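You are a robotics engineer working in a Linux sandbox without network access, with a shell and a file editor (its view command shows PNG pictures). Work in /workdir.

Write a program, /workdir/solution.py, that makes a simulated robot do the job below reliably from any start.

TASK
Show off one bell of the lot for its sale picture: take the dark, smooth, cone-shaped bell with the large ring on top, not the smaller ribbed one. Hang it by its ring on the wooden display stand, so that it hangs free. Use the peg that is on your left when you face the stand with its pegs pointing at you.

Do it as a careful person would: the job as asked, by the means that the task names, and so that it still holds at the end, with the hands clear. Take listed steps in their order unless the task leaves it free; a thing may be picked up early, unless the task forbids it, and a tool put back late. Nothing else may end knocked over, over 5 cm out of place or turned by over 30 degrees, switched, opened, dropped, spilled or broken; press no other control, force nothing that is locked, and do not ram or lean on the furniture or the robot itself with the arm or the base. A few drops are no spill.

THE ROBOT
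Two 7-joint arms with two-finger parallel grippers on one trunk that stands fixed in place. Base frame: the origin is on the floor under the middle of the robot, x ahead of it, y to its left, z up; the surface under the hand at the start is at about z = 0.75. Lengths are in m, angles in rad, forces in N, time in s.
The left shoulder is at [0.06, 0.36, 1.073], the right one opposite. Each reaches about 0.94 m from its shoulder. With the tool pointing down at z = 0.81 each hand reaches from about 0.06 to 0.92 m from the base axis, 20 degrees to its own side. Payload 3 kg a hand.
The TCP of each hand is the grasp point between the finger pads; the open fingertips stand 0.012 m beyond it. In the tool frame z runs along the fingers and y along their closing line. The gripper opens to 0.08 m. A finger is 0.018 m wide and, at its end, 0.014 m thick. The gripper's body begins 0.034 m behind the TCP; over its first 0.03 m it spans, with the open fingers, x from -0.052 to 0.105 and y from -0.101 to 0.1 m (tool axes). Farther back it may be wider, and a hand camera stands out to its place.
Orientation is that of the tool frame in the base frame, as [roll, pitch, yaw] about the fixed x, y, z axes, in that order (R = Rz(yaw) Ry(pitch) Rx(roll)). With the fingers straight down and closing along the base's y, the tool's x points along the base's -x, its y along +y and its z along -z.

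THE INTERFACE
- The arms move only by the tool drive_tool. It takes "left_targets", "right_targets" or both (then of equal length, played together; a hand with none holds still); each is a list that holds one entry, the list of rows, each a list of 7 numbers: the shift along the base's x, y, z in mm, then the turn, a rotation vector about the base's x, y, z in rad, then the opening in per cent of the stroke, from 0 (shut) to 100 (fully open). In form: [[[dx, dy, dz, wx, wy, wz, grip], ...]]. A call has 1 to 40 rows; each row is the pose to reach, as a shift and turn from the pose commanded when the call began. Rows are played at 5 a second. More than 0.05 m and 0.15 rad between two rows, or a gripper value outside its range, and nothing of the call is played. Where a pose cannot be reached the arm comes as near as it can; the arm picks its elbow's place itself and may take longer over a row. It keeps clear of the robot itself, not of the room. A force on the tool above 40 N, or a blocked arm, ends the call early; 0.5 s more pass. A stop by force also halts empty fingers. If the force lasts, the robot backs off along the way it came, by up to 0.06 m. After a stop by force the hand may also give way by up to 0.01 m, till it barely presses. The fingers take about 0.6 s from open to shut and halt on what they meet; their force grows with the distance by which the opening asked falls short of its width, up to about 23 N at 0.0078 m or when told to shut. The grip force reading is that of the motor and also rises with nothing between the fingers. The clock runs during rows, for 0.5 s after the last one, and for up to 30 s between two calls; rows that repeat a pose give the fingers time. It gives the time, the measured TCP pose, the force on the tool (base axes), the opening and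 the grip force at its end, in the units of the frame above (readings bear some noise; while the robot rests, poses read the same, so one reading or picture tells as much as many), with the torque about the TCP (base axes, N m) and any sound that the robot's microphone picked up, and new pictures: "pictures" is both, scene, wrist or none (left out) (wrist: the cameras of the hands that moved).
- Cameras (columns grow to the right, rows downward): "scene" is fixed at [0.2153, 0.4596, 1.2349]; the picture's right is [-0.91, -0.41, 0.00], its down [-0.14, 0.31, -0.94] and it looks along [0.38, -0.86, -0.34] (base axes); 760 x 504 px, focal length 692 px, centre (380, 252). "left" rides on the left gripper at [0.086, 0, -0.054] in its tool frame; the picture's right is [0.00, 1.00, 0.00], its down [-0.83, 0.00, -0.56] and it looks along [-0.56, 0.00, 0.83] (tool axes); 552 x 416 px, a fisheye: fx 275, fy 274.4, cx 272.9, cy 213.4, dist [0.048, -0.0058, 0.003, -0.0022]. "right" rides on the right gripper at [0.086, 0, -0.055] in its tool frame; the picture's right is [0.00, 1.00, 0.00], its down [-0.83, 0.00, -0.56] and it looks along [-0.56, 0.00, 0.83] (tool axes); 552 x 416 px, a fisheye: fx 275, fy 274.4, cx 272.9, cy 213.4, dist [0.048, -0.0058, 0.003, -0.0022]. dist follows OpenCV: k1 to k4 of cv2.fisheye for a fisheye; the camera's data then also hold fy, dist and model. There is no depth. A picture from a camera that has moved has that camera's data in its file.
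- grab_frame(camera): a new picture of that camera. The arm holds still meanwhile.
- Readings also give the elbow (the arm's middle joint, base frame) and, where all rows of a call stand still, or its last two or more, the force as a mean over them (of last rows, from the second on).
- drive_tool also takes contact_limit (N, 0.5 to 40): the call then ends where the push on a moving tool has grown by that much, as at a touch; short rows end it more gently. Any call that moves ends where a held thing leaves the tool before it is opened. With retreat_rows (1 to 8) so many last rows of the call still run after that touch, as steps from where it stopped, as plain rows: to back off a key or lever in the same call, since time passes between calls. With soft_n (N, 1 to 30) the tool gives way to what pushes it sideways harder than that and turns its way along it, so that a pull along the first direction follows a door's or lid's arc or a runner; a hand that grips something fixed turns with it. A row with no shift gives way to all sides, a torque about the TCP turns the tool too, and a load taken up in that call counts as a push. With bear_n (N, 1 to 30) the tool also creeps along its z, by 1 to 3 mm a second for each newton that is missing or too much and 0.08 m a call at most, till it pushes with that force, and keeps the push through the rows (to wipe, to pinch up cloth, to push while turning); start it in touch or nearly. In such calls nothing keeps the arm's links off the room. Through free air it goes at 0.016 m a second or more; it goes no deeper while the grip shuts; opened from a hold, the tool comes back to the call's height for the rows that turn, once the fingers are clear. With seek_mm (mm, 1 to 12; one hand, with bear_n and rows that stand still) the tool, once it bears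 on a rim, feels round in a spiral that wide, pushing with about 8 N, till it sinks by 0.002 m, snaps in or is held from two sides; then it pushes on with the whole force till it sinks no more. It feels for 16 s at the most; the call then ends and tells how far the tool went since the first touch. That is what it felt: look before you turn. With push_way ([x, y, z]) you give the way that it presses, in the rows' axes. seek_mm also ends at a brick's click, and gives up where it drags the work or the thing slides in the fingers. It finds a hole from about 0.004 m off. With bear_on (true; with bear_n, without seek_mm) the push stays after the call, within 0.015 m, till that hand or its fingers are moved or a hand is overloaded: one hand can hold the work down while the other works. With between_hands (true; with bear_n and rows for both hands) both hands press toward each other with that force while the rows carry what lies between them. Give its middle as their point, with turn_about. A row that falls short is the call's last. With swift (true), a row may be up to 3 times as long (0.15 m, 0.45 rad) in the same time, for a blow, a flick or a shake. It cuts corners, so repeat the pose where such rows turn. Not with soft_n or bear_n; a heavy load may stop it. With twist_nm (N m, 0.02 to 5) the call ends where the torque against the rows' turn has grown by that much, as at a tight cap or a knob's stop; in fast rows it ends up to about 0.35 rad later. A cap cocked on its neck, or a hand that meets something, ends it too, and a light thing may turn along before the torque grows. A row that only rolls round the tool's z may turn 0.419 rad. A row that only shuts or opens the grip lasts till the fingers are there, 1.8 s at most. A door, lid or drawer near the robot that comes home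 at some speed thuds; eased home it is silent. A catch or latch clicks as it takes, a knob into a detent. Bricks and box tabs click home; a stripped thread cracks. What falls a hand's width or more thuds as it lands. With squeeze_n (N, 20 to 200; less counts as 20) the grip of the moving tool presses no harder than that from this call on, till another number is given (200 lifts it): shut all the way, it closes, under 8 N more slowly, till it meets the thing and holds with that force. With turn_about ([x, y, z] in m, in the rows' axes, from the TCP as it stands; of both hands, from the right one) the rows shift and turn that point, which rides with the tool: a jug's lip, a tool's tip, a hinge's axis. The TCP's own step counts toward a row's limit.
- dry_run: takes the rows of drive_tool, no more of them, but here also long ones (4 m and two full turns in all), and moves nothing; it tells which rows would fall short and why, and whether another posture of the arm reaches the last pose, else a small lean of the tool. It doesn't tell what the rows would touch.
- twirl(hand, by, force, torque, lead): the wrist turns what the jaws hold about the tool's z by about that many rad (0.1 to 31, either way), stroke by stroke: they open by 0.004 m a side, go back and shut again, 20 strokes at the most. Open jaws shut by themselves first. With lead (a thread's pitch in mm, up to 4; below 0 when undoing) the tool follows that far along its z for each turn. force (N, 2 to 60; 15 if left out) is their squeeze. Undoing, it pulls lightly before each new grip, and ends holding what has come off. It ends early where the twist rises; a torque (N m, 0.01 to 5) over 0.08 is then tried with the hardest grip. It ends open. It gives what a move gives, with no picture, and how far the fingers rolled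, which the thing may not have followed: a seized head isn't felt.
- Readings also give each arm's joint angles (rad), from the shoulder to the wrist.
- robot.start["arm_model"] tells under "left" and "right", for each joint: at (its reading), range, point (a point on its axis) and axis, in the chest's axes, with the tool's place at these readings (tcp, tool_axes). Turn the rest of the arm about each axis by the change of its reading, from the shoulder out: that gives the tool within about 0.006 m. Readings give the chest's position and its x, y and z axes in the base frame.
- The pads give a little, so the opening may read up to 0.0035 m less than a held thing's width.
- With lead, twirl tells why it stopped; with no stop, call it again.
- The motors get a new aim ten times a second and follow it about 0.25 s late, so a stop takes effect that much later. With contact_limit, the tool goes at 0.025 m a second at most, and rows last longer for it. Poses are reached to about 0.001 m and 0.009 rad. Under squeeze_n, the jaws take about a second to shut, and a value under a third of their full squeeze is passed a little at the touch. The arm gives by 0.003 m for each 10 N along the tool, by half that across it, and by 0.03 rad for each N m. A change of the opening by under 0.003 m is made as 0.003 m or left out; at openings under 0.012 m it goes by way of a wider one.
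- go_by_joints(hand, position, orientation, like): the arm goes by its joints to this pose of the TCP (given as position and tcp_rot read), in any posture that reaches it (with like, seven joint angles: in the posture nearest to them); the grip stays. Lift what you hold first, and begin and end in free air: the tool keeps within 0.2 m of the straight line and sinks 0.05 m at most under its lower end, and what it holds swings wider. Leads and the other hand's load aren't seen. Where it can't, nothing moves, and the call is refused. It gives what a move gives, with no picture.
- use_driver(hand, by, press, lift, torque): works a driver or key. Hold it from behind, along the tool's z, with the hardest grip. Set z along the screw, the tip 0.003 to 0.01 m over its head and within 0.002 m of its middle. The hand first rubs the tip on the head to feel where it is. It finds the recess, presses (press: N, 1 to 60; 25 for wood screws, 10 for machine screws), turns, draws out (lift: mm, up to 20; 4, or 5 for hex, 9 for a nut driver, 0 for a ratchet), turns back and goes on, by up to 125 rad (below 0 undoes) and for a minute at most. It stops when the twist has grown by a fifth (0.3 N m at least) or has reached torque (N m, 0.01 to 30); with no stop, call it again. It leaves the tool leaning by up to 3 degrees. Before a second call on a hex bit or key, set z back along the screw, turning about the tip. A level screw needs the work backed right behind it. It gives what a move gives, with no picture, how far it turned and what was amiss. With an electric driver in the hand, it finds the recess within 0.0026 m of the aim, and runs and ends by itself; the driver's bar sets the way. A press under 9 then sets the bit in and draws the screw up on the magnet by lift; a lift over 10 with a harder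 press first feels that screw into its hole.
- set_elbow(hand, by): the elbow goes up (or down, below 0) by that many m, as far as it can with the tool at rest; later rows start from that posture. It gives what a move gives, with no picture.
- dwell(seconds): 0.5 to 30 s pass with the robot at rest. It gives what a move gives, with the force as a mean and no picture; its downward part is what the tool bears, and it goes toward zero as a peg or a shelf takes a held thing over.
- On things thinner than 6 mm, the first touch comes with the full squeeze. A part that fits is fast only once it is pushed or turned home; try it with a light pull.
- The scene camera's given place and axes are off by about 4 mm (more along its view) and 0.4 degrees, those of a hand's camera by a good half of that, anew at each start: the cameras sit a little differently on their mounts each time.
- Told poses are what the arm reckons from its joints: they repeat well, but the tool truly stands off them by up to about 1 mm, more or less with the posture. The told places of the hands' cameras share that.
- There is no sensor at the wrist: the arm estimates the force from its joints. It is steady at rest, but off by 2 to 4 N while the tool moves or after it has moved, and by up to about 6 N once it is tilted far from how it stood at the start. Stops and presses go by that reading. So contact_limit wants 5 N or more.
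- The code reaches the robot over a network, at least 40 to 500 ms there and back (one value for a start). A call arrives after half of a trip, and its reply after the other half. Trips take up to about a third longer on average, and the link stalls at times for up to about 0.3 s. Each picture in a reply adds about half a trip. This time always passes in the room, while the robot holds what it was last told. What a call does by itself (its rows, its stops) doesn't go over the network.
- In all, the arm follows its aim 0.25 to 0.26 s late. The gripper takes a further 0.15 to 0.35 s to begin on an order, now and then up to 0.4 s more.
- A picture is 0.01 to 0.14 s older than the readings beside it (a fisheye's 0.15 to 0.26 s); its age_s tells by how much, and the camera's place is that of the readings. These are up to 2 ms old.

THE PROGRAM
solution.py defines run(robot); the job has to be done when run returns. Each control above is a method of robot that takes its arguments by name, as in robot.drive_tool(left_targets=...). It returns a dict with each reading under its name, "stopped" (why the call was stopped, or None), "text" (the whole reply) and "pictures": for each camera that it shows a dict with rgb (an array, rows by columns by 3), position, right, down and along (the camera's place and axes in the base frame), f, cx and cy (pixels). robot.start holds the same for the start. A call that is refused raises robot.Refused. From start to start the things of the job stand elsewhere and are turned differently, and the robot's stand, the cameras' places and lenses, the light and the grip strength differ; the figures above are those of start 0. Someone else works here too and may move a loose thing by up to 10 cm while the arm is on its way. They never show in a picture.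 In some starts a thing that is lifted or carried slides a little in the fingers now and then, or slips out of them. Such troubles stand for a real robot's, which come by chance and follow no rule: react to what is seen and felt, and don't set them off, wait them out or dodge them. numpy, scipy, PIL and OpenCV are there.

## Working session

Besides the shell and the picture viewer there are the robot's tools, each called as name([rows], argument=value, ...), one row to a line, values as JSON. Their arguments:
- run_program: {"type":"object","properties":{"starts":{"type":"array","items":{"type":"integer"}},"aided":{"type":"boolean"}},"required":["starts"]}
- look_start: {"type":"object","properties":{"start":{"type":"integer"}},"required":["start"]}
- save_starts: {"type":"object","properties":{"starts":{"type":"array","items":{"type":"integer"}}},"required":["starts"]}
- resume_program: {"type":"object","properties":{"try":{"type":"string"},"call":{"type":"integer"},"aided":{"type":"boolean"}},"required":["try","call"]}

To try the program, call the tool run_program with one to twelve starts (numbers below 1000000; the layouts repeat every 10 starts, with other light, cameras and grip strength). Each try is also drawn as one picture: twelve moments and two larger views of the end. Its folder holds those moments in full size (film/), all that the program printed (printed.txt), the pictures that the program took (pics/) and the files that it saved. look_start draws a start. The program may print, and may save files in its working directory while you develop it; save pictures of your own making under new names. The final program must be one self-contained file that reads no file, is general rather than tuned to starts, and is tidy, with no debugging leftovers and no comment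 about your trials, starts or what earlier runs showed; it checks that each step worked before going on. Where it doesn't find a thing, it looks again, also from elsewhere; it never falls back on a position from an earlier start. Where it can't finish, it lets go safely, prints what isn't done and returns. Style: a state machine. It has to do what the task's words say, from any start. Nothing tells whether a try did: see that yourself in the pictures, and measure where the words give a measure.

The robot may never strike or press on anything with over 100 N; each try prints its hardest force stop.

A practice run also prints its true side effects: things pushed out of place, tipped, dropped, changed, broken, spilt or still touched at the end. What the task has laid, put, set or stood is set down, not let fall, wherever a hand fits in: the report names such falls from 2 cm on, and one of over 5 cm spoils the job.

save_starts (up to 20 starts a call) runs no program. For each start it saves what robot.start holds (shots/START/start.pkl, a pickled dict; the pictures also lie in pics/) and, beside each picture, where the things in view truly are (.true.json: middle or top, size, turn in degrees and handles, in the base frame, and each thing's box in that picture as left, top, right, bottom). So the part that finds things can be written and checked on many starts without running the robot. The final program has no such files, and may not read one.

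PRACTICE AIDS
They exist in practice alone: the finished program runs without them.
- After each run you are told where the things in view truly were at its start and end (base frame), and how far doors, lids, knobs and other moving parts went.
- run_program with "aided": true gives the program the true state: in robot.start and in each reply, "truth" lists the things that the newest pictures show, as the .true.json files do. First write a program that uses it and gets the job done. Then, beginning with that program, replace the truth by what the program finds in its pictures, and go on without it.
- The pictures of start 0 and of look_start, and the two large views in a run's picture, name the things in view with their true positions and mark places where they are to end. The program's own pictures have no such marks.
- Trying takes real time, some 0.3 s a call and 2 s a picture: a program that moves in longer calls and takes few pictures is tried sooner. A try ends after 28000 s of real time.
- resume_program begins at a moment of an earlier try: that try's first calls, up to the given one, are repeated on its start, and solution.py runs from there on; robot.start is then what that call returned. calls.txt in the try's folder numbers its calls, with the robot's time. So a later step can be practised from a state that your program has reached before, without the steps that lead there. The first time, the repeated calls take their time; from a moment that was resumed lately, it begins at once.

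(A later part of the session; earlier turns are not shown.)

```bash
cd /workdir && cat parts/60_arm.py parts/70_plan.py
```

```text
# -------------------------------------------------------------------- arms

class Blocked(Exception):
    """A move met something or fell short."""


class Dropped(Exception):
    """The bell left the fingers."""


def tool_axes(yaw, lean=(0, 0, 0)):
    """Fingers down and camera toward the robot, then turned by yaw and by the level vector lean."""
    return turn(lean) @ turn(yaw * Z) @ np.diag([-1.0, 1.0, -1.0])


def yaw_and_lean(R):
    lean = unit(np.cross(R[:, 2], Z)) * angle_between(R[:, 2], -Z)
    back = turn(-lean) @ -R[:, 0]
    return math.atan2(back[1], back[0]), lean


def wrap(angle, middle=0.0):
    return (angle - middle + math.pi) % (2 * math.pi) - math.pi + middle


def line(a, b, step, spin=0.0):
    """Poses from a (left out) to b; of the ways to turn, the one whose yaw is nearest to spin."""
    (yaw_a, lean_a), (yaw_b, lean_b) = yaw_and_lean(a.R), yaw_and_lean(b.R)
    spin = wrap(yaw_b - yaw_a, spin)
    swing = math.hypot(spin, np.linalg.norm(lean_b - lean_a))
    count = max(1, math.ceil(max(np.linalg.norm(b.p - a.p) / step, swing / 0.11)))
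    return [Pose(a.p + t * (b.p - a.p), tool_axes(yaw_a + t * spin, lean_a + t * (lean_b - lean_a)))
            for t in np.arange(1, count + 1) / count]


def polyline(corners, step):
    return [pose for a, b in zip(corners, corners[1:]) for pose in line(a, b, step)]


class Arm:
    """One arm: its kinematics, its moves and its hand camera."""

    STRETCHED_ELBOW = 0.47
    LINK_RADIUS = 0.055
    # The forearm bows inward near the wrist: distances back from the wrist, and inward.
    FOREARM = [(0, 0), (0, 0.075), (0.05, 0.065), (0.10, 0.055), (0.15, 0.04), (0.19, 0.02), (0.22, 0), (0.27, 0),
               (0.32, 0), (0.38, 0)]

    def __init__(self, robot, side, readings):
        self.robot, self.side, self.readings = robot, side, readings
        self.sign = 1 if side == "left" else -1
        model = readings["arm_model"][side]
        chest = Pose(readings["chest position"], np.transpose(readings["chest axes"]))
        self.zero = np.array(model["at"])
        self.zero_tool = self.pose
        self.pivots = chest.apply(np.array(model["point"]))
        self.axes = unit(np.array(model["axis"]) @ chest.R.T)
        self.low, self.high = np.transpose(model["range"])
        self.shoulder = self.pivots[0]
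        self.rest = Pose([0.36, 0.45 * self.sign, 1.12], tool_axes(0))
        self.mount = np.zeros(6)
        self.calibrated = False
        self.opening = STROKE
        self.holding = False

    @property
    def pose(self):
        angles = self.readings[self.side + "_tcp_rot"]
        return Pose(self.readings[self.side + "_position"], Rotation.from_euler("xyz", angles).as_matrix())

    @property
    def joints(self):
        return np.array(self.readings[self.side + "_joint angles"])

    @property
    def width(self):
        return self.readings[self.side + "_grip_width"]

    @property
    def gripping(self):
        return self.width > LEAST_HELD_WIDTH and self.readings[self.side + "_grip_force"] > 4

    def span(self, points):
        """Level distance from the shoulder."""
        return np.linalg.norm(points[..., :2] - self.shoulder[:2], axis=-1)

    def bearing(self, point):
        return math.atan2(point[1] - self.shoulder[1], point[0] - self.shoulder[0])

    def chain(self, joints):
        """For rows of joint angles: the joints' pivots and axes, and the tool's place and axes."""
        R, p = np.tile(np.eye(3), (len(joints), 1, 1)), np.zeros((len(joints), 3))
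        pivots, axes = [], []
        for pivot, axis, angles in zip(self.pivots, self.axes, (joints - self.zero).T):
            pivots.append(R @ pivot + p)
            axes.append(R @ axis)
            R = R @ Rotation.from_rotvec(np.outer(angles, axis)).as_matrix()
            p = pivots[-1] - R @ pivot
        return np.stack(pivots, 1), np.stack(axes, 1), R @ self.zero_tool.p + p, R @ self.zero_tool.R

    def solve(self, poses):
        """Elbow-up joint angles for the poses, and which of them are reached with room to spare."""
        places, frames = np.array([t.p for t in poses]), np.array([t.R for t in poses])
        bearings = np.array([self.bearing(t.p - 0.2 * t.R[:, 2]) for t in poses])
        yaws = np.array([yaw_and_lean(t.R)[0] for t in poses])
        joints = np.tile([0.0, 0.4, 0.0, 1.6, 0.0, 1.14, 0.0], (len(poses), 1))
        joints[:, 0] = -self.sign * bearings
        joints[:, 6] = wrap(self.sign * (yaws - bearings), (self.low[6] + self.high[6]) / 2)
        joints, reached = self.descend(joints, places, frames, 18)
        return joints, reached & self.within_range(joints, 0.17)

    def descend(self, joints, places, frames, rounds):
        """Take the tool to the places and frames by the least turns of the joints."""
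        for _ in range(rounds):
            pivots, axes, p, R = self.chain(joints)
            error = np.c_[places - p, 0.3 * turn_vector(frames @ R.transpose(0, 2, 1))]
            rates = np.concatenate([np.cross(axes, p[:, None] - pivots), 0.3 * axes], axis=2)
            step = rates @ np.linalg.solve(rates.transpose(0, 2, 1) @ rates + 1e-4 * np.eye(6), error[..., None])
            joints = joints + step[..., 0] / np.maximum(1, np.abs(step).max(1) / 0.3)
        return joints, np.abs(error).max(1) < 0.002

    def within_range(self, joints, reserve):
        inside = ((joints > self.low + reserve) & (joints < self.high - reserve)).all(1)
        return inside & (joints[:, 3] > self.STRETCHED_ELBOW + reserve)

    def predict(self, poses):
        """The joint angles along poses from where the arm is, or None if it can't follow them."""
        path = [self.joints[None]]
        for pose in poses:
            joints, reached = self.descend(path[-1], pose.p[None], pose.R[None], 3)
            if not (reached & self.within_range(joints, 0.02))[0]:
                return None
            path.append(joints)
        return np.vstack(path[1:])

    def spin_to(self, pose):
        """About how far the hand yaws on its way to pose if its wrist stays within its range."""
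        roll = self.solve([pose])[0][0, 6] - self.joints[6]
        return self.sign * roll + self.bearing(pose.p) - self.bearing(self.pose.p)

    def links(self, joints):
        """Middles of balls of LINK_RADIUS that fill the elbow, the forearm and the wrist."""
        pivots, axes, _, frames = self.chain(joints)
        elbow, wrist, last = pivots[:, 3], pivots[:, 5], pivots[:, 6]
        corner = last + frames[:, :, 2] * ((wrist - last) * frames[:, :, 2]).sum(1, keepdims=True)
        forearm = [wrist + self.sign * (back * axes[:, 4] - inward * axes[:, 5]) for back, inward in self.FOREARM]
        ends = [elbow - 0.05 * axes[:, 3], elbow + 0.05 * axes[:, 3], corner, (corner + wrist) / 2]
        return np.stack(forearm + ends, 1)

    def play(self, rows, **options):
        rows = [[float(v) for v in row] + [100 * self.opening / STROKE] for row in rows]
        reply = self.robot.drive_tool(**{self.side + "_targets": [rows]}, **options)
        self.readings.update(reply)
        if self.holding and (not self.gripping or "left the tool" in (reply["stopped"] or "")):
            self.holding = False
            raise Dropped("the bell slipped out of the fingers")
        if reply["stopped"]:
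            raise Blocked(reply["stopped"])

    def follow(self, poses, **options):
        """Drive the tool through closely spaced poses."""
        while poses:
            start, rows = self.pose, []
            for pose in poses[:36]:
                rows.append(np.r_[1000 * (pose.p - start.p), turn_vector(pose.R @ start.R.T)])
                if np.linalg.norm(rows[-1][3:]) > 1.6:
                    break
            self.play(rows + rows[-1:], **options)
            goal, poses = poses[len(rows) - 1], poses[len(rows):]
            askew = np.linalg.norm(turn_vector(goal.R @ self.pose.R.T))
            if np.linalg.norm(goal.p - self.pose.p) > 0.005 or askew > 0.025:
                raise Blocked("the arm fell short of its aim")

    def move(self, pose, step=0.04, **options):
        """Drive the tool straight to pose."""
        near = np.linalg.norm(turn_vector(pose.R @ self.pose.R.T)) < 0.2
        self.follow(line(self.pose, pose, step, 0.0 if near else self.spin_to(pose)), **options)

    def set_fingers(self, opening):
        self.opening = opening
        self.holding = False
        self.play(np.zeros((6, 6)), squeeze_n=20)

    def close_fingers(self):
        """Grip, then aim the jaws only a little under the width, so that they can't flick a slipping thing away."""
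        self.set_fingers(0.0)
        if self.width > 0.013:
            self.opening = max(0.0121, self.width - 0.0035)

    def raise_elbow(self):
        """Bring the elbow back up where it has swung out to a side."""
        joints, reached = self.solve([self.pose])
        upright, actual = self.chain(np.vstack([joints, self.joints]))[0][:, 3]
        if reached[0] and np.linalg.norm(upright - actual) > 0.03:
            self.readings.update(self.robot.set_elbow(hand=self.side, by=0.15))

    def wait(self, seconds):
        self.readings.update(self.robot.dwell(seconds=seconds))

    def look(self):
        picture = self.robot.grab_frame(camera=self.side)["pictures"][self.side]
        return View(picture, self.mount, self.pose, self.width)


# ---------------------------------------------------------------- planning

class Grip(Enum):
    """Ways to take the bell: the opening beforehand, and the least and most width when held."""

    RING_EDGES = 0.036, 0.0105, 0.017     # leaves the hole free
    RING_FACES = 0.026, LEAST_HELD_WIDTH, 0.017
    RIM = 0.046, 0.018, 0.034

    def __init__(self, opening, least, most):
        self.opening, self.least, self.most = opening, least, most


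class Goal(Enum):
    """What a grasp is for: the peg, or a clear spot from which a better grasp can be had."""

    HANG, STAND, LIE = auto(), auto(), auto()


Move = namedtuple("Move", "cost tool entry")    # to the pose tool, by way of the pose entry
Grasp = namedtuple("Grasp", "cost arm grip move goal")

PEG_FRONT = -0.032    # depths of the ring along the peg, from its tip
PEG_SEAT = 0.024
RING_PLAY = BELL.RING_RADIUS - BELL.WIRE_RADIUS - STAND.PEG_RADIUS


def box_points(boxes, spacing):
    """Points on the faces of the boxes."""
    clouds = []
    for low, high in boxes:
        steps = [np.linspace(a, b, math.ceil((b - a) / spacing) + 1) for a, b in zip(low, high)]
        grid = np.stack(np.meshgrid(*steps), -1).reshape(-1, 3)
        clouds.append(grid[((grid == low) | (grid == high)).any(1)])
    return np.vstack(clouds)


@functools.cache
def finger_points(width):
    return box_points(finger_boxes(width), 0.005)


BODY_POINTS = box_points(np.vstack([PALM_BOXES, FITTING_BOXES]), 0.012)


def hand_points(width, held=None):
    """A thinner set of points on the whole hand, and on the bell that it holds."""
    bell = [] if held is None else [held.apply(BELL.points[::23])]
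    return np.vstack([BODY_POINTS[::2], finger_points(width)[::4]] + bell)


def square_cost(value, scale):
    return (value / scale) ** 2


def lean_of(tool):
    return math.degrees(angle_between(tool.R[:, 2], -Z))


def is_upright(bell):
    return bell.R[2, 2] > math.cos(math.radians(40))


def pinch(point, closing, down, pitch, roll, beyond, aside=0.0):
    """The tool pose whose fingertips reach by beyond past point; pitch and roll are in degrees."""
    R = np.array([np.cross(closing, down), closing, down]).T
    R = R @ turn(math.radians(roll) * X) @ turn(math.radians(pitch) * Y)
    return Pose(point + R @ [aside, 0, beyond - FINGERTIP], R)


def ring_pinches(bell):
    """(cost, grip, tool pose) for a standing bell. A rolled finger must stay short of the cone."""
    ring, down = bell.apply(BELL.RING_MIDDLE), -bell.R[:, 2]
    edge_on = [(0, 0.014), (0, 0.009), (12, 0.013), (-12, 0.013), (22, 0.009), (-22, 0.009), (30, 0.007), (-30, 0.007)]
    face_on = [(0, 0.008), (12, 0.007), (-12, 0.007)]
    turns = [(Grip.RING_EDGES, a, square_cost(a, 22), edge_on) for a in (0, -8, 8, -16, 16)]
    turns += [(Grip.RING_FACES, 90 + a, square_cost(a, 70), face_on) for a in range(-60, 61, 15)]
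    for (grip, yaw, cost, rolls), flip, pitch in itertools.product(turns, (1, -1), range(-30, 51, 5)):
        closing = flip * bell.R @ turn(math.radians(yaw) * Z) @ Y
        for roll, beyond in rolls:
            extra = square_cost(pitch, 50) + square_cost(roll, 40) + 60 * (0.014 - beyond)
            yield cost + extra, grip, pinch(ring, closing, down, pitch, roll, beyond)


def rim_pinch(bell, flip, skew, pitch, beyond, aside):
    """A level pinch across the rim of a lying bell; the more askew, the more it takes of the cone."""
    closing = flip * turn(math.radians(skew) * Z) @ unit(np.cross(Z, bell.R[:, 2]))
    point = bell.apply(BELL.RIM_MIDDLE + abs(skew) / 10000 * Z)
    return pinch(point, closing, -Z, pitch, 0, beyond, aside)


def rim_pinches(bell, skews):
    """(cost, grip, tool pose) for a lying bell."""
    holds = [(0.0115, 0.0), (0.009, 0.0), (0.007, 0.0), (0.007, 0.003), (0.007, -0.003), (0.005, 0.0)]
    for flip, skew, pitch, (beyond, aside) in itertools.product((1, -1), skews, range(-27, 55, 3), holds):
        cost = square_cost(skew, 45) + square_cost(pitch, 120) + square_cost(0.0115 - beyond, 0.008) + 30 * abs(aside)
        yield cost, Grip.RIM, rim_pinch(bell, flip, skew, pitch, beyond, aside)


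def face_on(held):
    """How a held bell sits once the fingers have turned its ring flat against them."""
    hole = held.R[:, 0] * math.copysign(1, held.R[1, 0])
    return held.turned(unit(np.cross(hole, Y)) * angle_between(hole, Y), held.apply(BELL.RING_MIDDLE))


def at_peg(stand, axes, held, depth):
    """The tool pose with these axes that puts the held bell's ring at that depth on the peg."""
    return Pose(stand.apply(STAND.peg_point(depth)) - axes @ held.apply(BELL.RING_MIDDLE), axes)


def cheapest(options, complete):
    """The cheapest of what complete makes of the options; it only adds to their costs, or gives None."""
    best = None
    for option in sorted(options, key=lambda option: option[0]):
        if option[0] >= (best.cost if best else np.inf):
            break
        result = complete(*option)
        if result and (not best or result.cost < best.cost):
            best = result
    return best


def reachable(arm, options):
    """The options whose last entry, a tool pose, the arm reaches."""
    return list(itertools.compress(options, arm.solve([option[-1] for option in options])[1])) if options else []


class Planner:
    """Chooses grasps, poses and routes that keep the hand and the arm clear of all else."""

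    DETOUR_COST = 2.0     # of having to set the bell down and take it again
    LEAST_LINK_GAP = 0.007

    def __init__(self, arms, table):
        self.arms, self.table = arms, table

    def stand_gap(self, points):
        points = self.table.stand.local(points)
        return distance_to_boxes(points[np.hypot(points[:, 0], points[:, 1]) < 0.17], STAND.SOLIDS).min(initial=1)

    def crowding(self, tool, width):
        """A cost for how near the hand comes to things; infinite where it would run into one."""
        body, fingers = tool.apply(BODY_POINTS), tool.apply(finger_points(width))
        if self.table.above(body, 0).min() < 0 or body[:, 2].min() < TABLE_Z + 0.004:
            return np.inf
        brushing = np.mean(self.table.above(fingers, 0) < 0)
        if brushing > 0.2 or fingers[:, 2].min() < TABLE_Z + 0.0015:
            return np.inf
        body_gap = self.stand_gap(body)
        if body_gap < 0.005 or self.stand_gap(fingers) < 0.0015:
            return np.inf
        near = sum(ramp(self.table.above(body, aside).min(), 0.012, 0) for aside in (0.008, 0.012, 0.016))
        grazing = ramp(self.table.above(body, 0.004).min(), 0.005, -0.003)
        return 25 * brushing + 0.2 * near + 2.5 * grazing + square_cost(max(0, 0.016 - body_gap), 0.01)

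    def link_gap(self, arm, joints):
        """How near the arm's links come to anything, at the least."""
        balls = arm.links(joints).reshape(-1, 3)
        return min(self.stand_gap(balls), self.table.above(balls, arm.LINK_RADIUS).min() + 0.01,
                   balls[:, 2].min() - TABLE_Z) - arm.LINK_RADIUS

    def passage(self, arm, corners, width):
        """The cost of the tightest place as the hand goes from corner to corner, and from the last one up."""
        corners = corners + [corners[-1].shifted(max(0, FREE_Z - corners[-1].p[2]) * Z)]
        path = corners[:1] + polyline(corners, 0.02)
        cost = max(self.crowding(pose, width) for pose in path)
        if cost == np.inf:
            return cost
        joints, reached = arm.solve(path)
        gap = self.link_gap(arm, joints)
        return cost + ramp(gap, 0.025, 0.005) if reached.all() and gap > self.LEAST_LINK_GAP else np.inf

    def way_in(self, arm, cost, tool, width):
        """A Move down to tool with the fingers at width, or None; cost covers the pose itself."""
        closing, back, best = tool.R[:, 1], -tool.R[:, 2], None
        for way in (0.07 * unit(Z - closing[2] * closing), 0.07 * back, 0.15 * back):
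            extra = self.passage(arm, [tool, tool.shifted(way)], width) - self.crowding(tool, width)
            if cost + extra < (best.cost if best else np.inf):
                best = Move(cost + extra, tool, tool.shifted(way))
            if extra < 0.1:
                break
        return best

    def grasp(self, bell, shunned):
        """The best Grasp of the bell by either arm, or None; it keeps off the shunned tool poses."""
        if is_upright(bell):
            pinches = list(ring_pinches(bell))
            ways = {Goal.HANG: [pinch for pinch in pinches if pinch[1] is Grip.RING_EDGES],
                    Goal.STAND: [(cost + self.DETOUR_COST, grip, tool) for cost, grip, tool in pinches]}
        else:
            ways = {Goal.STAND: [(cost + self.resting(tool.inverse() @ bell, grip, Goal.STAND)[0], grip, tool)
                                 for cost, grip, tool in rim_pinches(bell, [0])
                                 if tool.R[:, 2] @ bell.R[:, 2] < 0.05],
                    Goal.LIE: [(cost + self.DETOUR_COST, grip, tool)
                               for cost, grip, tool in rim_pinches(bell, range(-42, 43, 14))]}
        options = []
        for goal, pinches in ways.items():
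            for cost, grip, tool in pinches:
                cost += self.crowding(tool, grip.opening) + sum(
                    np.abs(tool.p - other.p).max() < 0.015 and np.abs(tool.R - other.R).max() < 0.2 for other in shunned)
                if cost < np.inf:
                    options.append((cost, grip, goal, tool))
        sequels = {}

        def complete(cost, arm, grip, goal, tool):
            move, held = self.way_in(arm, cost, tool, grip.opening), tool.inverse() @ bell
            key = arm, goal, tuple(np.round(held.R[:, 2], 2))
            if move and key not in sequels:
                sequels[key] = self.hang(arm, held) if goal is Goal.HANG else self.set_down(arm, held, grip, tool, goal)
            if not (move and sequels[key]):
                return None
            return Grasp(move.cost + (goal is Goal.HANG) * sequels[key].cost, arm, grip, move, goal)

        return cheapest([(cost + ramp(arm.span(bell.p), 0.6, 1.0), arm, *rest)
                         for arm in self.arms for cost, *rest in reachable(arm, options)], complete)

    def hang(self, arm, held):
        """A Move that threads the held bell onto the peg and can be left upward, or None."""
        stand, options = self.table.stand, []
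        for side, tilt, swing, roll in itertools.product((1, -1), (0, -12, 12, -24, 24), (0, -15, 15), (0, -12, 12)):
            bell = stand.R @ turn(np.radians([tilt, roll, swing])) @ turn(side * math.pi / 2 * Z)
            tool = at_peg(stand, bell @ held.R.T, held, PEG_SEAT)
            camera_behind = tool.R[:, 0] @ stand.R[:, 1] > 0
            cost = square_cost(tilt, 35) + square_cost(swing, 25) + square_cost(roll, 25) + 0.5 * camera_behind
            cost += square_cost(lean_of(tool), 90) + self.crowding(tool.shifted(-0.003 * Z), Grip.RING_EDGES.opening)
            options.append((cost, tool))

        def complete(cost, tool):
            front = at_peg(stand, tool.R, held, PEG_FRONT)
            cost += max(self.passage(arm, [tool], Grip.RING_EDGES.opening), self.passage(arm, [tool, front], 0.014))
            return Move(cost, tool, front) if cost < np.inf else None

        return cheapest(reachable(arm, options), complete)

    @staticmethod
    def resting(held, grip, goal):
        """A cost, and the tool pose that sets the held bell down at the origin as the goal asks.

        Where the hand is in the way of standing it up fully, the bell is let go
        leaning a little, and rights itself.
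        """
        if goal is Goal.STAND:
            hinge, aim = unit(np.cross(held.R.T @ -Z, Z)), 0
            frames = [turn(tilt * hinge) @ held.R.T for tilt in np.radians(np.arange(0, 39, 2))]
        else:
            aim = BELL.LYING_TILT
            frames = [tool_axes(0, pitch * Y) for pitch in np.radians(np.arange(-30, 61, 3))]
        best = np.inf, None
        for R in frames:
            bell = Pose(R=R) @ held
            bell_low = bell.p[2] + (BELL.points @ bell.R[2]).min()
            low = min(bell_low - 0.0005, (finger_points(grip.opening) @ R[2]).min() - 0.002,
                      (BODY_POINTS @ R[2]).min() - 0.0045)
            cost = square_cost(angle_between(bell.R[:, 2], Z) - aim, 0.8) + square_cost(bell_low - low, 0.006)
            if bell_low - low < 0.005 and cost < best[0]:
                best = cost, Pose([-bell.p[0], -bell.p[1], -low], R)
        return best

    def clear_spots(self, arm, near):
        """Roomy places on the table within easy reach, with their costs; the best first."""
        spots, room = self.table.grid[::8, ::8].reshape(-1, 3), self.table.room[::8, ::8].ravel()
        room = np.minimum(room, distance_to_boxes(self.table.stand.local(spots), STAND.BOXES) - 0.06)
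        peg = self.table.stand.apply(STAND.PEG_TIP)
        hanger = min(self.arms, key=lambda other: other.span(peg))
        cost = 0.5 * np.linalg.norm(spots - near, axis=1) + ramp(room, 0.13, 0.03)
        for user in (arm, hanger):
            cost += 10 * np.maximum(0, np.abs(user.span(spots) - 0.55) - 0.14)
        order = [k for k in np.argsort(cost) if room[k] > 0.04]
        return [(cost[k], spots[k]) for k in order[:12]]

    def set_down(self, arm, held, grip, tool, goal):
        """A Move from tool that leaves the held bell standing or lying on a clear spot, or None."""
        rest = self.resting(held, grip, goal)[1]
        if rest is None:
            return None
        unturned = yaw_and_lean(tool.R)[0] - yaw_and_lean(rest.R)[0]
        options = []
        for cost, spot in self.clear_spots(arm, tool.p):
            for spin in np.radians(np.arange(-150, 181, 30)):
                pose = Pose(spot, turn((unturned + spin) * Z)) @ rest
                options.append((cost + 0.05 * abs(spin) + self.crowding(pose, grip.opening), pose))

        def complete(cost, pose):
            useful = goal is Goal.STAND or self.can_be_righted(pose @ held)
            return self.way_in(arm, cost, pose, grip.opening) if useful else None

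        return cheapest(reachable(arm, options), complete)

    def can_be_righted(self, bell):
        """Whether a hand can get at a lying bell from the side of its mouth."""
        tools = rim_pinch(bell, 1, 0, 45, 0.007, 0), rim_pinch(bell, -1, 0, -24, 0.007, 0)
        return any(self.passage(arm, [tool], Grip.RIM.opening) < 0.5 for arm in self.arms for tool in tools)

    def clear_height(self, tool, points, margin):
        """The least height of the tool at which the points clear everything by the margin."""
        return tool.p[2] + margin - self.table.above(tool.apply(points), 0.8 * margin, everything=True).min()

    def hover_height(self, arm, tool):
        """The least height at which the hand and the arm can stay over a place."""
        height = self.clear_height(tool, np.vstack([BODY_POINTS, finger_points(arm.opening)]), 0.025)
        for height in np.arange(max(height, tool.p[2]), FREE_Z, 0.02):
            if self.link_gap(arm, arm.solve([Pose([*tool.p[:2], height], tool.R)])[0]) > 0.02:
                return height
        return FREE_Z

    def under_stand(self, tool, points):
        """Whether the bar or a peg is in the way of rising straight up."""
        return min(self.stand_gap(tool.apply(points) + rise * Z) for rise in np.arange(0.005, 0.2, 0.005)) < 0.003

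    def can_follow(self, arm, path, gap=LEAST_LINK_GAP):
        """Whether the arm, from the posture that it has, keeps its links clear along the path."""
        joints = arm.predict(path)
        return joints is not None and self.link_gap(arm, joints) > gap

    @staticmethod
    def tracks(start, goal, spin, exits):
        """Ways from start to goal: straight, or bent in the middle; first by exits to a side, if given."""
        ways = [turn(angle * Z) @ X for angle in np.radians(np.arange(0, 360, 45))]
        direct = line(start, goal, 0.02, spin)
        middle = direct[(len(direct) - 1) // 2]
        for out in [0 * X] + [distance * way for distance in exits for way in ways]:
            first = [start] + (line(start, start.shifted(out), 0.02) if out.any() else [])
            yield first + line(first[-1], goal, 0.02, spin)
            for aside, way in itertools.product((0.08, 0.18), ways):
                via = middle.shifted(out / 2 + aside * way)
                yield first + line(first[-1], via, 0.02, spin / 2) + line(via, goal, 0.02, spin / 2)

    def route(self, arm, goal, held=None):
        """Poses that take the hand over all things to goal, or None.

        A held bell is kept low and away from other things, so that a fall does little harm.
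        """
        start, carrying = arm.pose, held is not None
        points = hand_points(arm.opening, held)
        spin = wrap(yaw_and_lean(goal.R)[0] - yaw_and_lean(start.R)[0], arm.spin_to(goal))
        routes = []
        for track in self.tracks(start, goal, spin, [0.06] if carrying else []):
            places = np.array([pose.p for pose in track])
            need = np.array([self.clear_height(pose, points, 0.014 if carrying else 0.02) for pose in track])
            need = ndimage.maximum_filter1d(need, 3)
            if need.max() > FREE_Z + 0.1:
                continue
            if carrying:
                places[1:-1, 2] = TABLE_Z
            steps = np.arange(len(track))
            heights = (np.maximum(places[:, 2], need) - 0.025 * np.abs(steps - steps[:, None])).max(1)
            cost = 0.02 * len(track) + np.abs(np.diff(heights)).sum()
            if carrying:
                cost += (heights - TABLE_Z) @ (0.3 + ramp(self.table.at(self.table.room, places), 0.1, 0))
            routes += [(cost + 30 * extra, track, heights + extra) for extra in (0, 0.03, 0.08)]
        for _, track, heights in sorted(routes, key=lambda route: route[0])[:150]:
            path = polyline([start] + [Pose([*pose.p[:2], z], pose.R) for pose, z in zip(track, heights)] + [goal], 0.035)
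            if self.can_follow(arm, path):
                return path
        return None
```

```bash
cd /workdir && cat parts/80_job.py; cat dev/hooks.py dev/trace.py dev/sl.sh
```

```text
# ------------------------------------------------------------ state machine

class State(Enum):
    SURVEY = auto()      # find the stand
    SEARCH = auto()      # find the bell
    PLAN = auto()        # choose how to take it
    GRASP = auto()
    CARRY = auto()       # to the front of the peg
    THREAD = auto()
    RELEASE = auto()
    VERIFY = auto()      # see that it hangs
    SET_DOWN = auto()    # on a clear spot, to take it again in a better way
    RECOVER = auto()     # after a slip or a stop
    DONE = auto()
    GIVE_UP = auto()


class Job:
    """Each state is a method that does one step, checks it and names the next state."""

    MOST_STEPS = 250
    MOST_SETBACKS = 5    # in a row, without the bell having been lifted
    SURE = 0.70          # scores of fits: enough to know a thing by, and to follow a known one
    PLAUSIBLE = 0.45
    GLIMPSED = 0.28
    # Tool poses for overviews by the left arm, as x, y, z and yaw; the right arm mirrors them.
    OVERVIEWS = ([(0.36, 0.42, 1.12, 0.1), (0.36, 0.08, 1.12, -0.2), (0.64, -0.02, 1.06, -0.2), (0.70, 0.34, 1.06, -0.3)],
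                 [(0.62, 0.45, 1.06, -1.4), (0.74, 0.12, 1.06, 1.2), (0.50, 0.00, 1.08, -1.3), (0.42, 0.25, 1.08, -2.6)])

    def __init__(self, robot):
        self.robot = robot
        readings = dict(robot.start)
        self.arms = [Arm(robot, side, readings) for side in ("left", "right")]
        self.views = []          # those that the map is carved from
        self.fresh = []          # those taken since the bell last moved
        self.stand = None
        self.bell = None         # where it was last seen
        self.planner = None
        self.grasp = None
        self.held = None         # the bell's pose in the tool frame
        self.hang = None
        self.way_out = None      # a pose from which the hand can rise, while it is close among things
        self.shunned = []
        self.setbacks = 0
        self.trouble = "too many attempts"

    def run(self):
        steps = {State.SURVEY: self.survey, State.SEARCH: self.search, State.PLAN: self.plan,
                 State.GRASP: self.take, State.CARRY: self.carry, State.THREAD: self.thread,
                 State.RELEASE: self.release, State.VERIFY: self.verify, State.SET_DOWN: self.set_down,
                 State.RECOVER: self.recover}
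        state = State.SURVEY
        for _ in range(self.MOST_STEPS):
            if state not in steps or self.setbacks >= self.MOST_SETBACKS:
                break
            try:
                state = steps[state]()
            except Dropped:
                state = State.RECOVER
            except (Blocked, self.robot.Refused) as stop:
                state = self.setback(str(stop), State.RECOVER)
        self.finish(state is State.DONE)

    def setback(self, trouble, state):
        self.trouble = trouble
        self.setbacks += 1
        return state

    # ---- getting about

    def travel(self, goal):
        """Take the working hand to goal, over whatever is on the table."""
        arm = self.arm
        if self.planner is None:
            height = max(FREE_Z, goal.p[2], arm.pose.p[2])
            for pose in (arm.pose, goal):
                if np.abs(arm.pose.p - [*pose.p[:2], height]).max() > 0.005:
                    arm.move(Pose([*pose.p[:2], height], pose.R))
            arm.move(goal)
            return
        if self.held is not None and self.planner.under_stand(arm.pose, hand_points(arm.opening, self.held)):
            self.withdraw()
        path = self.planner.route(arm, goal, self.held)
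        if path is None:
            arm.raise_elbow()
            path = self.planner.route(arm, goal, self.held)
        if path is None:
            raise Blocked("there is no clear way for the arm")
        self.way_out = None
        arm.follow(path)

    def make_way(self, pose):
        """Before a short move among things, see that the arm's links will stay clear of them."""
        path = line(self.arm.pose, pose, 0.02)
        if not self.planner.can_follow(self.arm, path, 0.025):
            self.arm.raise_elbow()
            if not self.planner.can_follow(self.arm, path, 0.003):
                raise Blocked("the arm would touch something")

    def withdraw(self):
        if self.way_out is not None:
            way_out, self.way_out = self.way_out, None
            self.arm.move(way_out, 0.015)

    def use(self, arm):
        """Make arm the working one, with the other at rest and its own camera calibrated."""
        if arm is not self.arm:
            self.travel(self.arm.rest)
            self.arm = arm
        if self.stand is not None and not arm.calibrated:
            self.calibrate()

    def look_from(self, poses):
        """Take a picture from each of the poses that can be got to."""
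        views = []
        self.arm.raise_elbow()
        for pose in itertools.compress(poses, self.arm.solve(poses)[1]):
            if self.planner is None or self.planner.route(self.arm, pose) is not None:
                self.travel(pose)
                views.append(self.arm.look())
        self.views = self.views[-24:] + views
        self.fresh = self.fresh[-8:] + views
        return views

    def overview(self, number):
        sign = self.arm.sign
        return self.look_from([Pose([x, sign * y, z], tool_axes(sign * yaw)) for x, y, z, yaw in self.OVERVIEWS[number]])

    def look_round(self, point, height, turns, back=0.0):
        """Look down at point from several sides, from height or as much higher as the things there need."""
        arm, poses = self.arm, []
        for yaw in arm.bearing(point) + np.array(turns):
            place = np.r_[point[:2], height] - back * turn(yaw * Z) @ X
            place -= max(0, arm.span(place) - 0.775) * turn(arm.bearing(place) * Z) @ X
            pose = Pose(place, tool_axes(yaw))
            if self.planner is not None:
                pose.p[2] = max(height, self.planner.hover_height(arm, pose))
            poses.append(pose)
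        return self.look_from(poses)

    def look_from_above(self, point):
        """Look straight down from both sides of point, with the hand leaning outward under its camera."""
        bearing = self.arm.bearing(point)
        out, side = turn(bearing * Z).T[:2]
        axes = tool_axes(bearing + math.pi, -0.6 * side)
        self.look_from([Pose(np.r_[point[:2], 1.0] - 0.03 * out + way * side, axes) for way in (-0.1, 0.1)])

    def look_from_low(self, point):
        self.look_round(point, TABLE_Z + 0.13, (2.4, 0.8, -0.8, -2.4), back=0.05)

    def remap(self, bell=None):
        self.planner = Planner(self.arms, TableMap(self.views, self.stand, bell))

    # ---- the stand

    def calibrate(self):
        """Fit the stand, and with it the mount of the working hand's camera."""
        earlier = [view for view in self.fresh if view.mount is self.arm.mount]
        views = self.look_round(self.stand.p, FREE_Z, (-1.3, 0, 1.3), back=0.06)
        rough = find_stand(views)
        if rough is not None:
            before = self.arm.mount.copy()
            level = Pose([*rough.pose.p[:2], TABLE_Z], turn(math.atan2(rough.pose.R[1, 0], rough.pose.R[0, 0]) * Z))
            fit = fit_pose(STAND, level, views + earlier, [0.01, 0.01, 0.0004, 0.001, 0.001, 0.1], (12, 8, 5, 3, 2, 2),
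                           calibrate=not self.arm.calibrated)
            if stand_support(fit) > self.SURE and peg_support(fit.pose, views) > self.PLAUSIBLE:
                self.stand, self.arm.calibrated = fit.pose, True
                self.remap()
                return
            self.arm.mount[:] = before
        self.stand = self.planner = None
        raise Blocked("the stand with its pegs could not be made out")

    def survey(self):
        for arm in self.arms:
            self.arm = arm
            self.travel(arm.rest)
        self.fresh = []
        for number, arm in itertools.product(range(len(self.OVERVIEWS)), self.arms[::-1 if self.setbacks % 2 else 1]):
            self.use(arm)
            self.overview(number)
            fit = find_stand(self.fresh)
            if fit is not None and stand_support(fit) > self.PLAUSIBLE:
                self.stand = fit.pose
                self.calibrate()
                return State.SEARCH
        return self.setback("the display stand was not found", State.SURVEY)

    def stand_in(self, view):
        """The stand as this view from nearby shows it, or None if it is not where it was."""
        def hidden(_, points):
            bell = view.tool @ self.held
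            return BELL.blocks(bell.local(view.camera.p), bell.local(points))

        fit = fit_pose(STAND, self.stand, [view], [0.003, 0.003, 0.001, 0.003, 0.003, 0.02], (8, 5, 3, 2),
                       hidden if self.held is not None else None)
        return fit.pose if stand_support(fit) > self.PLAUSIBLE else None

    # ---- the bell

    def inspect(self, rough):
        """Look closely at what may be the bell, with the arm that is nearer to it."""
        spot = rough.pose.apply(BELL.BODY_MIDDLE)
        self.use(min(self.arms, key=lambda arm: arm.span(spot) - 0.06 * (arm is self.arm)))
        views = self.look_round(spot, TABLE_Z + 0.15, (1.5, 0, -1.5))
        spot[2] = floor_under(spot, self.stand)
        return bell_at(spot, views, self.stand)

    def search_rounds(self):
        """Look from ever more places; after each look, tell how good a match is worth a closer one."""
        if not self.fresh and self.bell is not None:
            self.look_round(self.bell.p, FREE_Z, (1.0, -1.0), back=0.05)
        yield 0.72
        arms = sorted(self.arms, key=lambda arm: arm is not self.arm)
        for number, least in enumerate((0.62, self.PLAUSIBLE)):
            for arm in arms:
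                self.use(arm)
                self.overview(number)
                yield least

    def search(self):
        others = []
        for least in self.search_rounds():
            candidates = [fit for fit in bell_candidates(self.fresh, self.planner.table) if bell_score(fit) > least
                          and all(np.linalg.norm(fit.pose.p - other) > 0.012 for other in others)]
            for rough in candidates[:3]:
                fit = self.inspect(rough)
                if fit is not None and bell_score(fit) > self.SURE:
                    self.bell = fit.pose
                    return State.PLAN
                others.append(rough.pose.p)
            if self.hanging_bell(self.fresh) is not None:
                return State.VERIFY
        self.fresh = []
        return self.setback("the bell with the large ring was not found", State.SEARCH)

    def plan(self):
        """Choose a grasp. Where there seems to be little room, more views show how much there truly is."""
        for easy, more_views in ((2.0, self.look_from_above), (3.5, self.look_from_low), (np.inf, None)):
            self.remap(self.bell)
            self.grasp = self.planner.grasp(self.bell, self.shunned)
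            if more_views is None or self.grasp is not None and self.grasp.cost < easy:
                break
            more_views(self.bell.p)
        if self.grasp is not None:
            return State.GRASP
        self.fresh = []
        return self.setback("the hand cannot get at the bell", State.SEARCH)

    def bell_in_hand(self, view):
        """The held bell's pose in the tool frame, allowing for a slide or a twist in the fingers; or None."""
        bell, tool = view.tool @ self.held, view.tool
        guesses = [bell.turned(swing * tool.R[:, 1], tool.p).shifted(-slide * Z)
                   for slide in (0, 0.004, 0.008) for swing in (0, -0.25, 0.25)]
        if self.grasp.grip is Grip.RIM:
            guesses += [bell.turned(twist * tool.R[:, 2], tool.p) for twist in (-0.5, -0.25, 0.25, 0.5)]
        best = None
        for guess in guesses:
            fit = fit_pose(BELL, guess, [view], [0.003] * 3 + [0.15] * 3, (9, 6, 4, 3, 2))
            best = max(best or fit, fit, key=held_score)
            if held_score(best) > 0.9:
                break
        return tool.inverse() @ best.pose if held_score(best) > self.PLAUSIBLE else None

    def check_hold(self):
        """Measure how the bell sits in the fingers. Gives the view, and whether the hold is good."""
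        view, grip = self.arm.look(), self.grasp.grip
        held = self.bell_in_hand(view)
        if held is not None:
            self.held = held
        return view, held is not None and grip.least < self.arm.width < grip.most

    def take(self):
        """Come down in steps, following the bell in the pictures, then grip it and check the hold."""
        _, arm, grip, move, goal = self.grasp
        self.use(arm)
        arm.opening = grip.opening
        arm.raise_elbow()
        self.travel(move.entry)
        self.fresh = []
        self.shunned.append(move.tool)
        self.make_way(move.tool)
        self.way_out = move.entry
        bell, tool, way = self.bell, move.tool, move.entry.p - move.tool.p
        for distance in (np.linalg.norm(way), 0.03, 0.012, 0.0):
            arm.move(tool.shifted(distance * unit(way)), 0.01, contact_limit=10)
            fit = fit_pose(BELL, bell, [arm.look()], [0.002, 0.002, 0.0005, 0.02, 0.02, 0.08], (8, 5, 3, 2),
                           behind_stand(self.stand))
            shift = fit.pose.apply(BELL.BODY_MIDDLE) - self.bell.apply(BELL.BODY_MIDDLE)
            if held_score(fit) < self.GLIMPSED or np.linalg.norm(shift) > 0.005:
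                self.withdraw()
                return self.setback("the bell was not where it had been seen", State.SEARCH)
            if held_score(fit) > self.PLAUSIBLE:
                bell, tool = fit.pose, move.tool.shifted(shift * [1, 1, 0])
        arm.close_fingers()
        self.held = arm.pose.inverse() @ bell
        self.held.p[1] -= self.held.apply(BELL.RIM_MIDDLE if grip is Grip.RIM else BELL.RING_MIDDLE)[1]
        if grip is not Grip.RIM and arm.width < 0.007:
            self.held = face_on(self.held)
        if not (arm.gripping and self.check_hold()[1]):
            self.let_go(grip.opening)
            self.withdraw()
            return self.setback("the fingers did not get a good hold of the bell", State.SEARCH)
        arm.holding = True
        self.shunned.pop()
        self.setbacks = 0
        return State.CARRY if goal is Goal.HANG else State.SET_DOWN

    def set_down(self):
        arm, grip = self.arm, self.grasp.grip
        goals = [Goal.LIE] if self.grasp.goal is Goal.LIE else [Goal.STAND, Goal.LIE]
        for _ in range(3):
            moves = (self.planner.set_down(arm, self.held, grip, arm.pose, goal) for goal in goals)
            move = next(filter(None, moves), None)
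            if move is None:
                raise Blocked("there is no clear spot to set the bell down on")
            planned = self.held
            self.travel(move.tool.shifted(0.016 * unit(move.entry.p - move.tool.p)))
            self.check_hold()
            if np.linalg.norm(self.held.apply(BELL.BODY_MIDDLE) - planned.apply(BELL.BODY_MIDDLE)) < 0.002:
                break
        self.make_way(move.tool)
        self.way_out = move.entry
        with contextlib.suppress(Blocked):    # a touch on the table ends the way down
            arm.move(move.tool, 0.005, contact_limit=7)
        self.let_go(grip.opening)
        self.withdraw()
        return State.SEARCH

    def let_go(self, opening):
        if self.held is not None:
            self.bell, self.held, self.fresh = self.arm.pose @ self.held, None, []
        self.arm.set_fingers(opening)

    # ---- the peg

    def peg_miss(self, bell):
        """The depth of the bell's ring along the peg, and how far the ring's middle is off the peg's axis."""
        along = unit(STAND.PEG_ROOT - STAND.PEG_TIP)
        ring = self.stand.local(bell.apply(BELL.RING_MIDDLE)) - STAND.PEG_TIP
        return ring @ along, ring - (ring @ along) * along

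    def carry(self):
        for _ in range(4):
            self.hang = self.planner.hang(self.arm, self.held)
            if self.hang is None:
                break
            planned = self.held
            self.travel(self.hang.entry)
            view, good = self.check_hold()
            stand = self.stand_in(view)
            if stand is None:
                self.calibrate()
                continue
            self.stand = stand
            if not good:
                break
            if np.abs(self.held.R - planned.R).max() < 0.2:
                return State.THREAD
        return self.setback("the ring could not be lined up with the peg", State.SET_DOWN)

    def thread(self):
        """Put the ring over the peg's tip, see that it is on, then slide it along and lower it."""
        arm = self.arm
        aimed, over_tip, seated = (at_peg(self.stand, self.hang.tool.R, self.held, depth)
                                   for depth in (-0.018, 0.010, PEG_SEAT))
        self.make_way(seated)
        self.way_out = arm.pose
        arm.follow(polyline([arm.pose, aimed, over_tip], 0.0075))
        view, good = self.check_hold()
        stand, miss = self.stand_in(view), self.peg_miss(arm.pose @ self.held)[1]
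        if not good or stand is None or np.linalg.norm(stand.p - self.stand.p) > 0.004 or np.linalg.norm(miss) > 0.0042:
            self.withdraw()
            return self.setback("the peg did not go through the ring", State.CARRY)
        seated = at_peg(self.stand, self.hang.tool.R, self.held, PEG_SEAT)
        self.way_out = arm.pose.shifted(0.055 * Z)
        arm.follow(polyline([arm.pose, seated, seated.shifted((0.001 - RING_PLAY) * Z)], 0.005))
        return State.RELEASE

    def release(self):
        self.way_out = self.arm.pose.shifted(0.055 * Z)
        self.let_go(0.022)
        self.arm.set_fingers(Grip.RING_EDGES.opening)
        self.withdraw()
        return State.VERIFY

    def hanging_bell(self, views):
        """The Fit of a bell that hangs by its ring on the left peg in these views, or None."""
        hidden = behind_stand(self.stand)
        views = views_of(self.stand.apply(STAND.peg_point(PEG_SEAT) - 0.025 * Z), views, hidden, 3)
        if not views:
            return None
        start = self.stand.apply(STAND.PEG_TIP) - RING_PLAY * Z - BELL.RING_MIDDLE
        poses = [Pose(start, self.stand.R @ turn((math.pi / 2 + swing) * Z)) for swing in (0, -0.5, 0.5)]
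        shifts = (STAND.peg_point(np.arange(0, 0.047, 0.002)) - STAND.PEG_TIP) @ self.stand.R.T
        fit = max((fit_pose(BELL, pose, views, [0.002] * 3 + [0.1, 0.1, 0.3], (5, 3, 2), hidden)
                   for pose in match_outline(poses, shifts, views)), key=held_score)
        depth, miss = self.peg_miss(fit.pose)
        on_peg = depth > 0.001 and np.linalg.norm(miss + RING_PLAY * Z) < 0.004 and is_upright(fit.pose)
        return fit if on_peg and held_score(fit) > 0.55 else None

    def verify(self):
        self.arm.wait(2.0)
        if self.hanging_bell([self.arm.look()]) is not None:
            return State.DONE
        peg = self.stand.apply(STAND.peg_point(PEG_SEAT))
        front = wrap(math.atan2(self.stand.R[1, 1], self.stand.R[0, 1]) - self.arm.bearing(peg))
        views = self.look_round(peg, peg[2] + 0.06, front + np.array([-0.9, 0, 0.9]))
        return State.DONE if self.hanging_bell(views) is not None else State.SEARCH

    # ---- when things go wrong

    def recover(self):
        arm = self.arm
        arm.wait(1.0)
        if self.held is not None and arm.gripping:
            arm.holding = True
            self.withdraw()
            self.check_hold()
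            return State.SET_DOWN
        at_the_peg = self.held is not None and np.linalg.norm(self.peg_miss(arm.pose @ self.held)[1]) < 0.01
        self.let_go(min(STROKE, arm.width + 0.01))
        self.withdraw()
        arm.opening = max(arm.opening, Grip.RING_EDGES.opening)
        self.fresh = []
        return State.SURVEY if self.stand is None else State.VERIFY if at_the_peg else State.SEARCH

    def finish(self, done):
        """Leave the hand empty and clear of everything, and tell how it went."""
        for step in (self.withdraw, self.lay_aside, lambda: self.travel(self.arm.rest)):
            with contextlib.suppress(Blocked, Dropped, self.robot.Refused):
                step()
        print("The bell hangs by its ring on the left peg." if done
              else f"Not done: the bell does not hang on the left peg, because {self.trouble}.")

    def lay_aside(self):
        if self.held is not None:
            self.set_down()


def run(robot):
    Job(robot).run()


# ===== dev hooks (not part of the final program) =====
import pickle as _pickle, time as _time
_LOG=[]
def log(*a):
    with open('log.txt','a') as f: print(*a,file=f)
class _Rec:
    def __init__(s,r): s._r=r; s.start=r.start; s.Refused=r.Refused; s.n=0; s.calls=[('start',{},s._strip(r.start))]; s.truth={}; s._t(r.start)
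    def _t(s,rep):
        for t in rep.get('truth',[]) or []: s.truth[t['name']]=t
    def _strip(s,rep):
        d=dict(rep); d['pictures']={k:{a:b for a,b in v.items() if a!='rgb'} for k,v in (rep.get('pictures') or {}).items()}; return d
    def __getattr__(s,name):
        def f(**kw):
            s.n+=1
            try: rep=getattr(s._r,name)(**kw)
            except s._r.Refused as e:
                s.calls.append((name,kw,('refused',str(e)))); log('  [%d] REFUSED'%s.n,name,e); raise
            s.calls.append((name,kw,s._strip(rep))); s._t(rep)
            if rep.get('stopped'): log('  [%d] STOP'%s.n,rep['stopped'])
            return rep
        return f
_run=run
def run(robot):
    global REC
    REC=_Rec(robot); np.set_printoptions(precision=4,suppress=True,linewidth=200)
    try: _run(REC)
    finally: _pickle.dump(REC.calls,open('calls.pkl','wb'))


# ===== dev trace =====
def _d(p): return '%s tilt %.0f'%(np.round(p.p*1000,1),math.degrees(angle_between(p.R[:,2],Z)))
def _tr():
    t=REC.truth.get('ring top bell'); return '' if not t else 'TRUE %s y%.0f t%s'%(t['centre'],t['yaw'],t.get('tilt'))
def _wrap(cls,name,after):
    f=getattr(cls,name) if isinstance(cls,type) else cls[name]
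    def w(*a,**k):
        t0=_time.process_time()
        try: r=f(*a,**k)
        except Exception as e:
            log('[%d] %s raised %s: %s'%(REC.n,name,type(e).__name__,e)); raise
        m=after(r,*a,**k)
        if m: log('[%d] %s %s (%.1fs)'%(REC.n,name,m,_time.process_time()-t0))
        return r
    if isinstance(cls,type): setattr(cls,name,w)
    else: cls[name]=w
for _n in 'survey search plan take carry thread release verify set_down recover'.split():
    _wrap(Job,_n,lambda r,s: '==> %s t=%.0f %s w=%.4f %s'%(r.name,s.arm.readings['time_s'],s.arm.side,s.arm.width,_tr()))
_wrap(Job,'setback',lambda r,s,t,st: t)
_wrap(Job,'finish',lambda r,s,d: 'DONE' if d else 'NOT DONE '+s.trouble)
_wrap(Job,'calibrate',lambda r,s: '%s stand %s mount %s'%(s.arm.side,_d(s.stand),np.round(s.arm.mount*1000,1)))
_wrap(Job,'inspect',lambda r,s,ro: 'rough %.2f -> '%bell_score(ro)+('None' if r is None else '%.2f %s %s'%(bell_score(r),np.round(r.support,2),_d(r.pose))))
def _g(r,s,bell,sh=()):
    if not r: return 'None'
    t=r.move.tool; u=-t.R[2]
    return '%s %s %s cost %.2f pick %.2f pitch %.0f roll %.0f yaw %.0f in %s'%(r.arm.side,r.grip.name,r.goal.name,r.cost,r.move.cost,np.degrees(np.arctan2(u[0],u[2])),np.degrees(np.arcsin(u[1])),np.degrees(yaw_and_lean(t.R)[0]),np.round(r.move.entry.p-t.p,2))
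_wrap(Planner,'grasp',_g)
def _h(r,s):
    h=s.held; m=s.peg_miss(s.arm.pose@h)
    return 'good=%s ring %s rim %s axis %s hole %s w %.4f'%(r[1],np.round(h.apply(BELL.RING_MIDDLE)*1000,1),np.round(h.apply(BELL.RIM_MIDDLE)*1000,1),np.round(h.R[:,2],2),np.round(h.R[:,0],2),s.arm.width)+(' peg %.1f %s'%(m[0]*1000,np.round(m[1]*1000,1)) if np.linalg.norm(m[1])<.02 else '')
_wrap(Job,'check_hold',_h)
_wrap(Job,'stand_in',lambda r,s,v: 'None' if r is None else ('' if np.linalg.norm(r.apply(STAND.PEG_TIP)-s.stand.apply(STAND.PEG_TIP))<.0007 else 'peg moved %s'%np.round((r.apply(STAND.PEG_TIP)-s.stand.apply(STAND.PEG_TIP))*1000,1)))
_wrap(Job,'hanging_bell',lambda r,s,v: '' if r is None else '%.2f %s depth %.1f miss %s'%(held_score(r),np.round(r.support,2),s.peg_miss(r.pose)[0]*1000,np.round(s.peg_miss(r.pose)[1]*1000,1)))

def _r(r,s,arm,goal,held=None):
    if held is None: return '' if r else 'None'
    if not r: return 'None (held)'
    return 'held: %d rows, bell low mm %s'%(len(r),' '.join('%.0f'%(((p@held).apply(BELL.points[::23])[:,2].min()-TABLE_Z)*1000) for p in r[::2]))
_wrap(Planner,'route',_r)
def _p(s,rows,**o):
    try: return _play(s,rows,**o)
    except Dropped:
        log('  dropped near',np.round(s.pose.p,3),'w',s.width); raise
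_play=Arm.play; Arm.play=_p
#!/bin/sh
# short log
for d in "$@"; do echo "== $d"; grep -v -e "check_hold good=True" -e "plan ==>" -e "search ==> PLAN" -e "survey ==>" -e "carry ==> THREAD" -e "release ==>" -e "peg moved" $d/log.txt | sed -e 's/ (\([0-9.]*\)s)$//' -e 's/; the commanded pose is now the measured one//' | cut -c1-190; done
```

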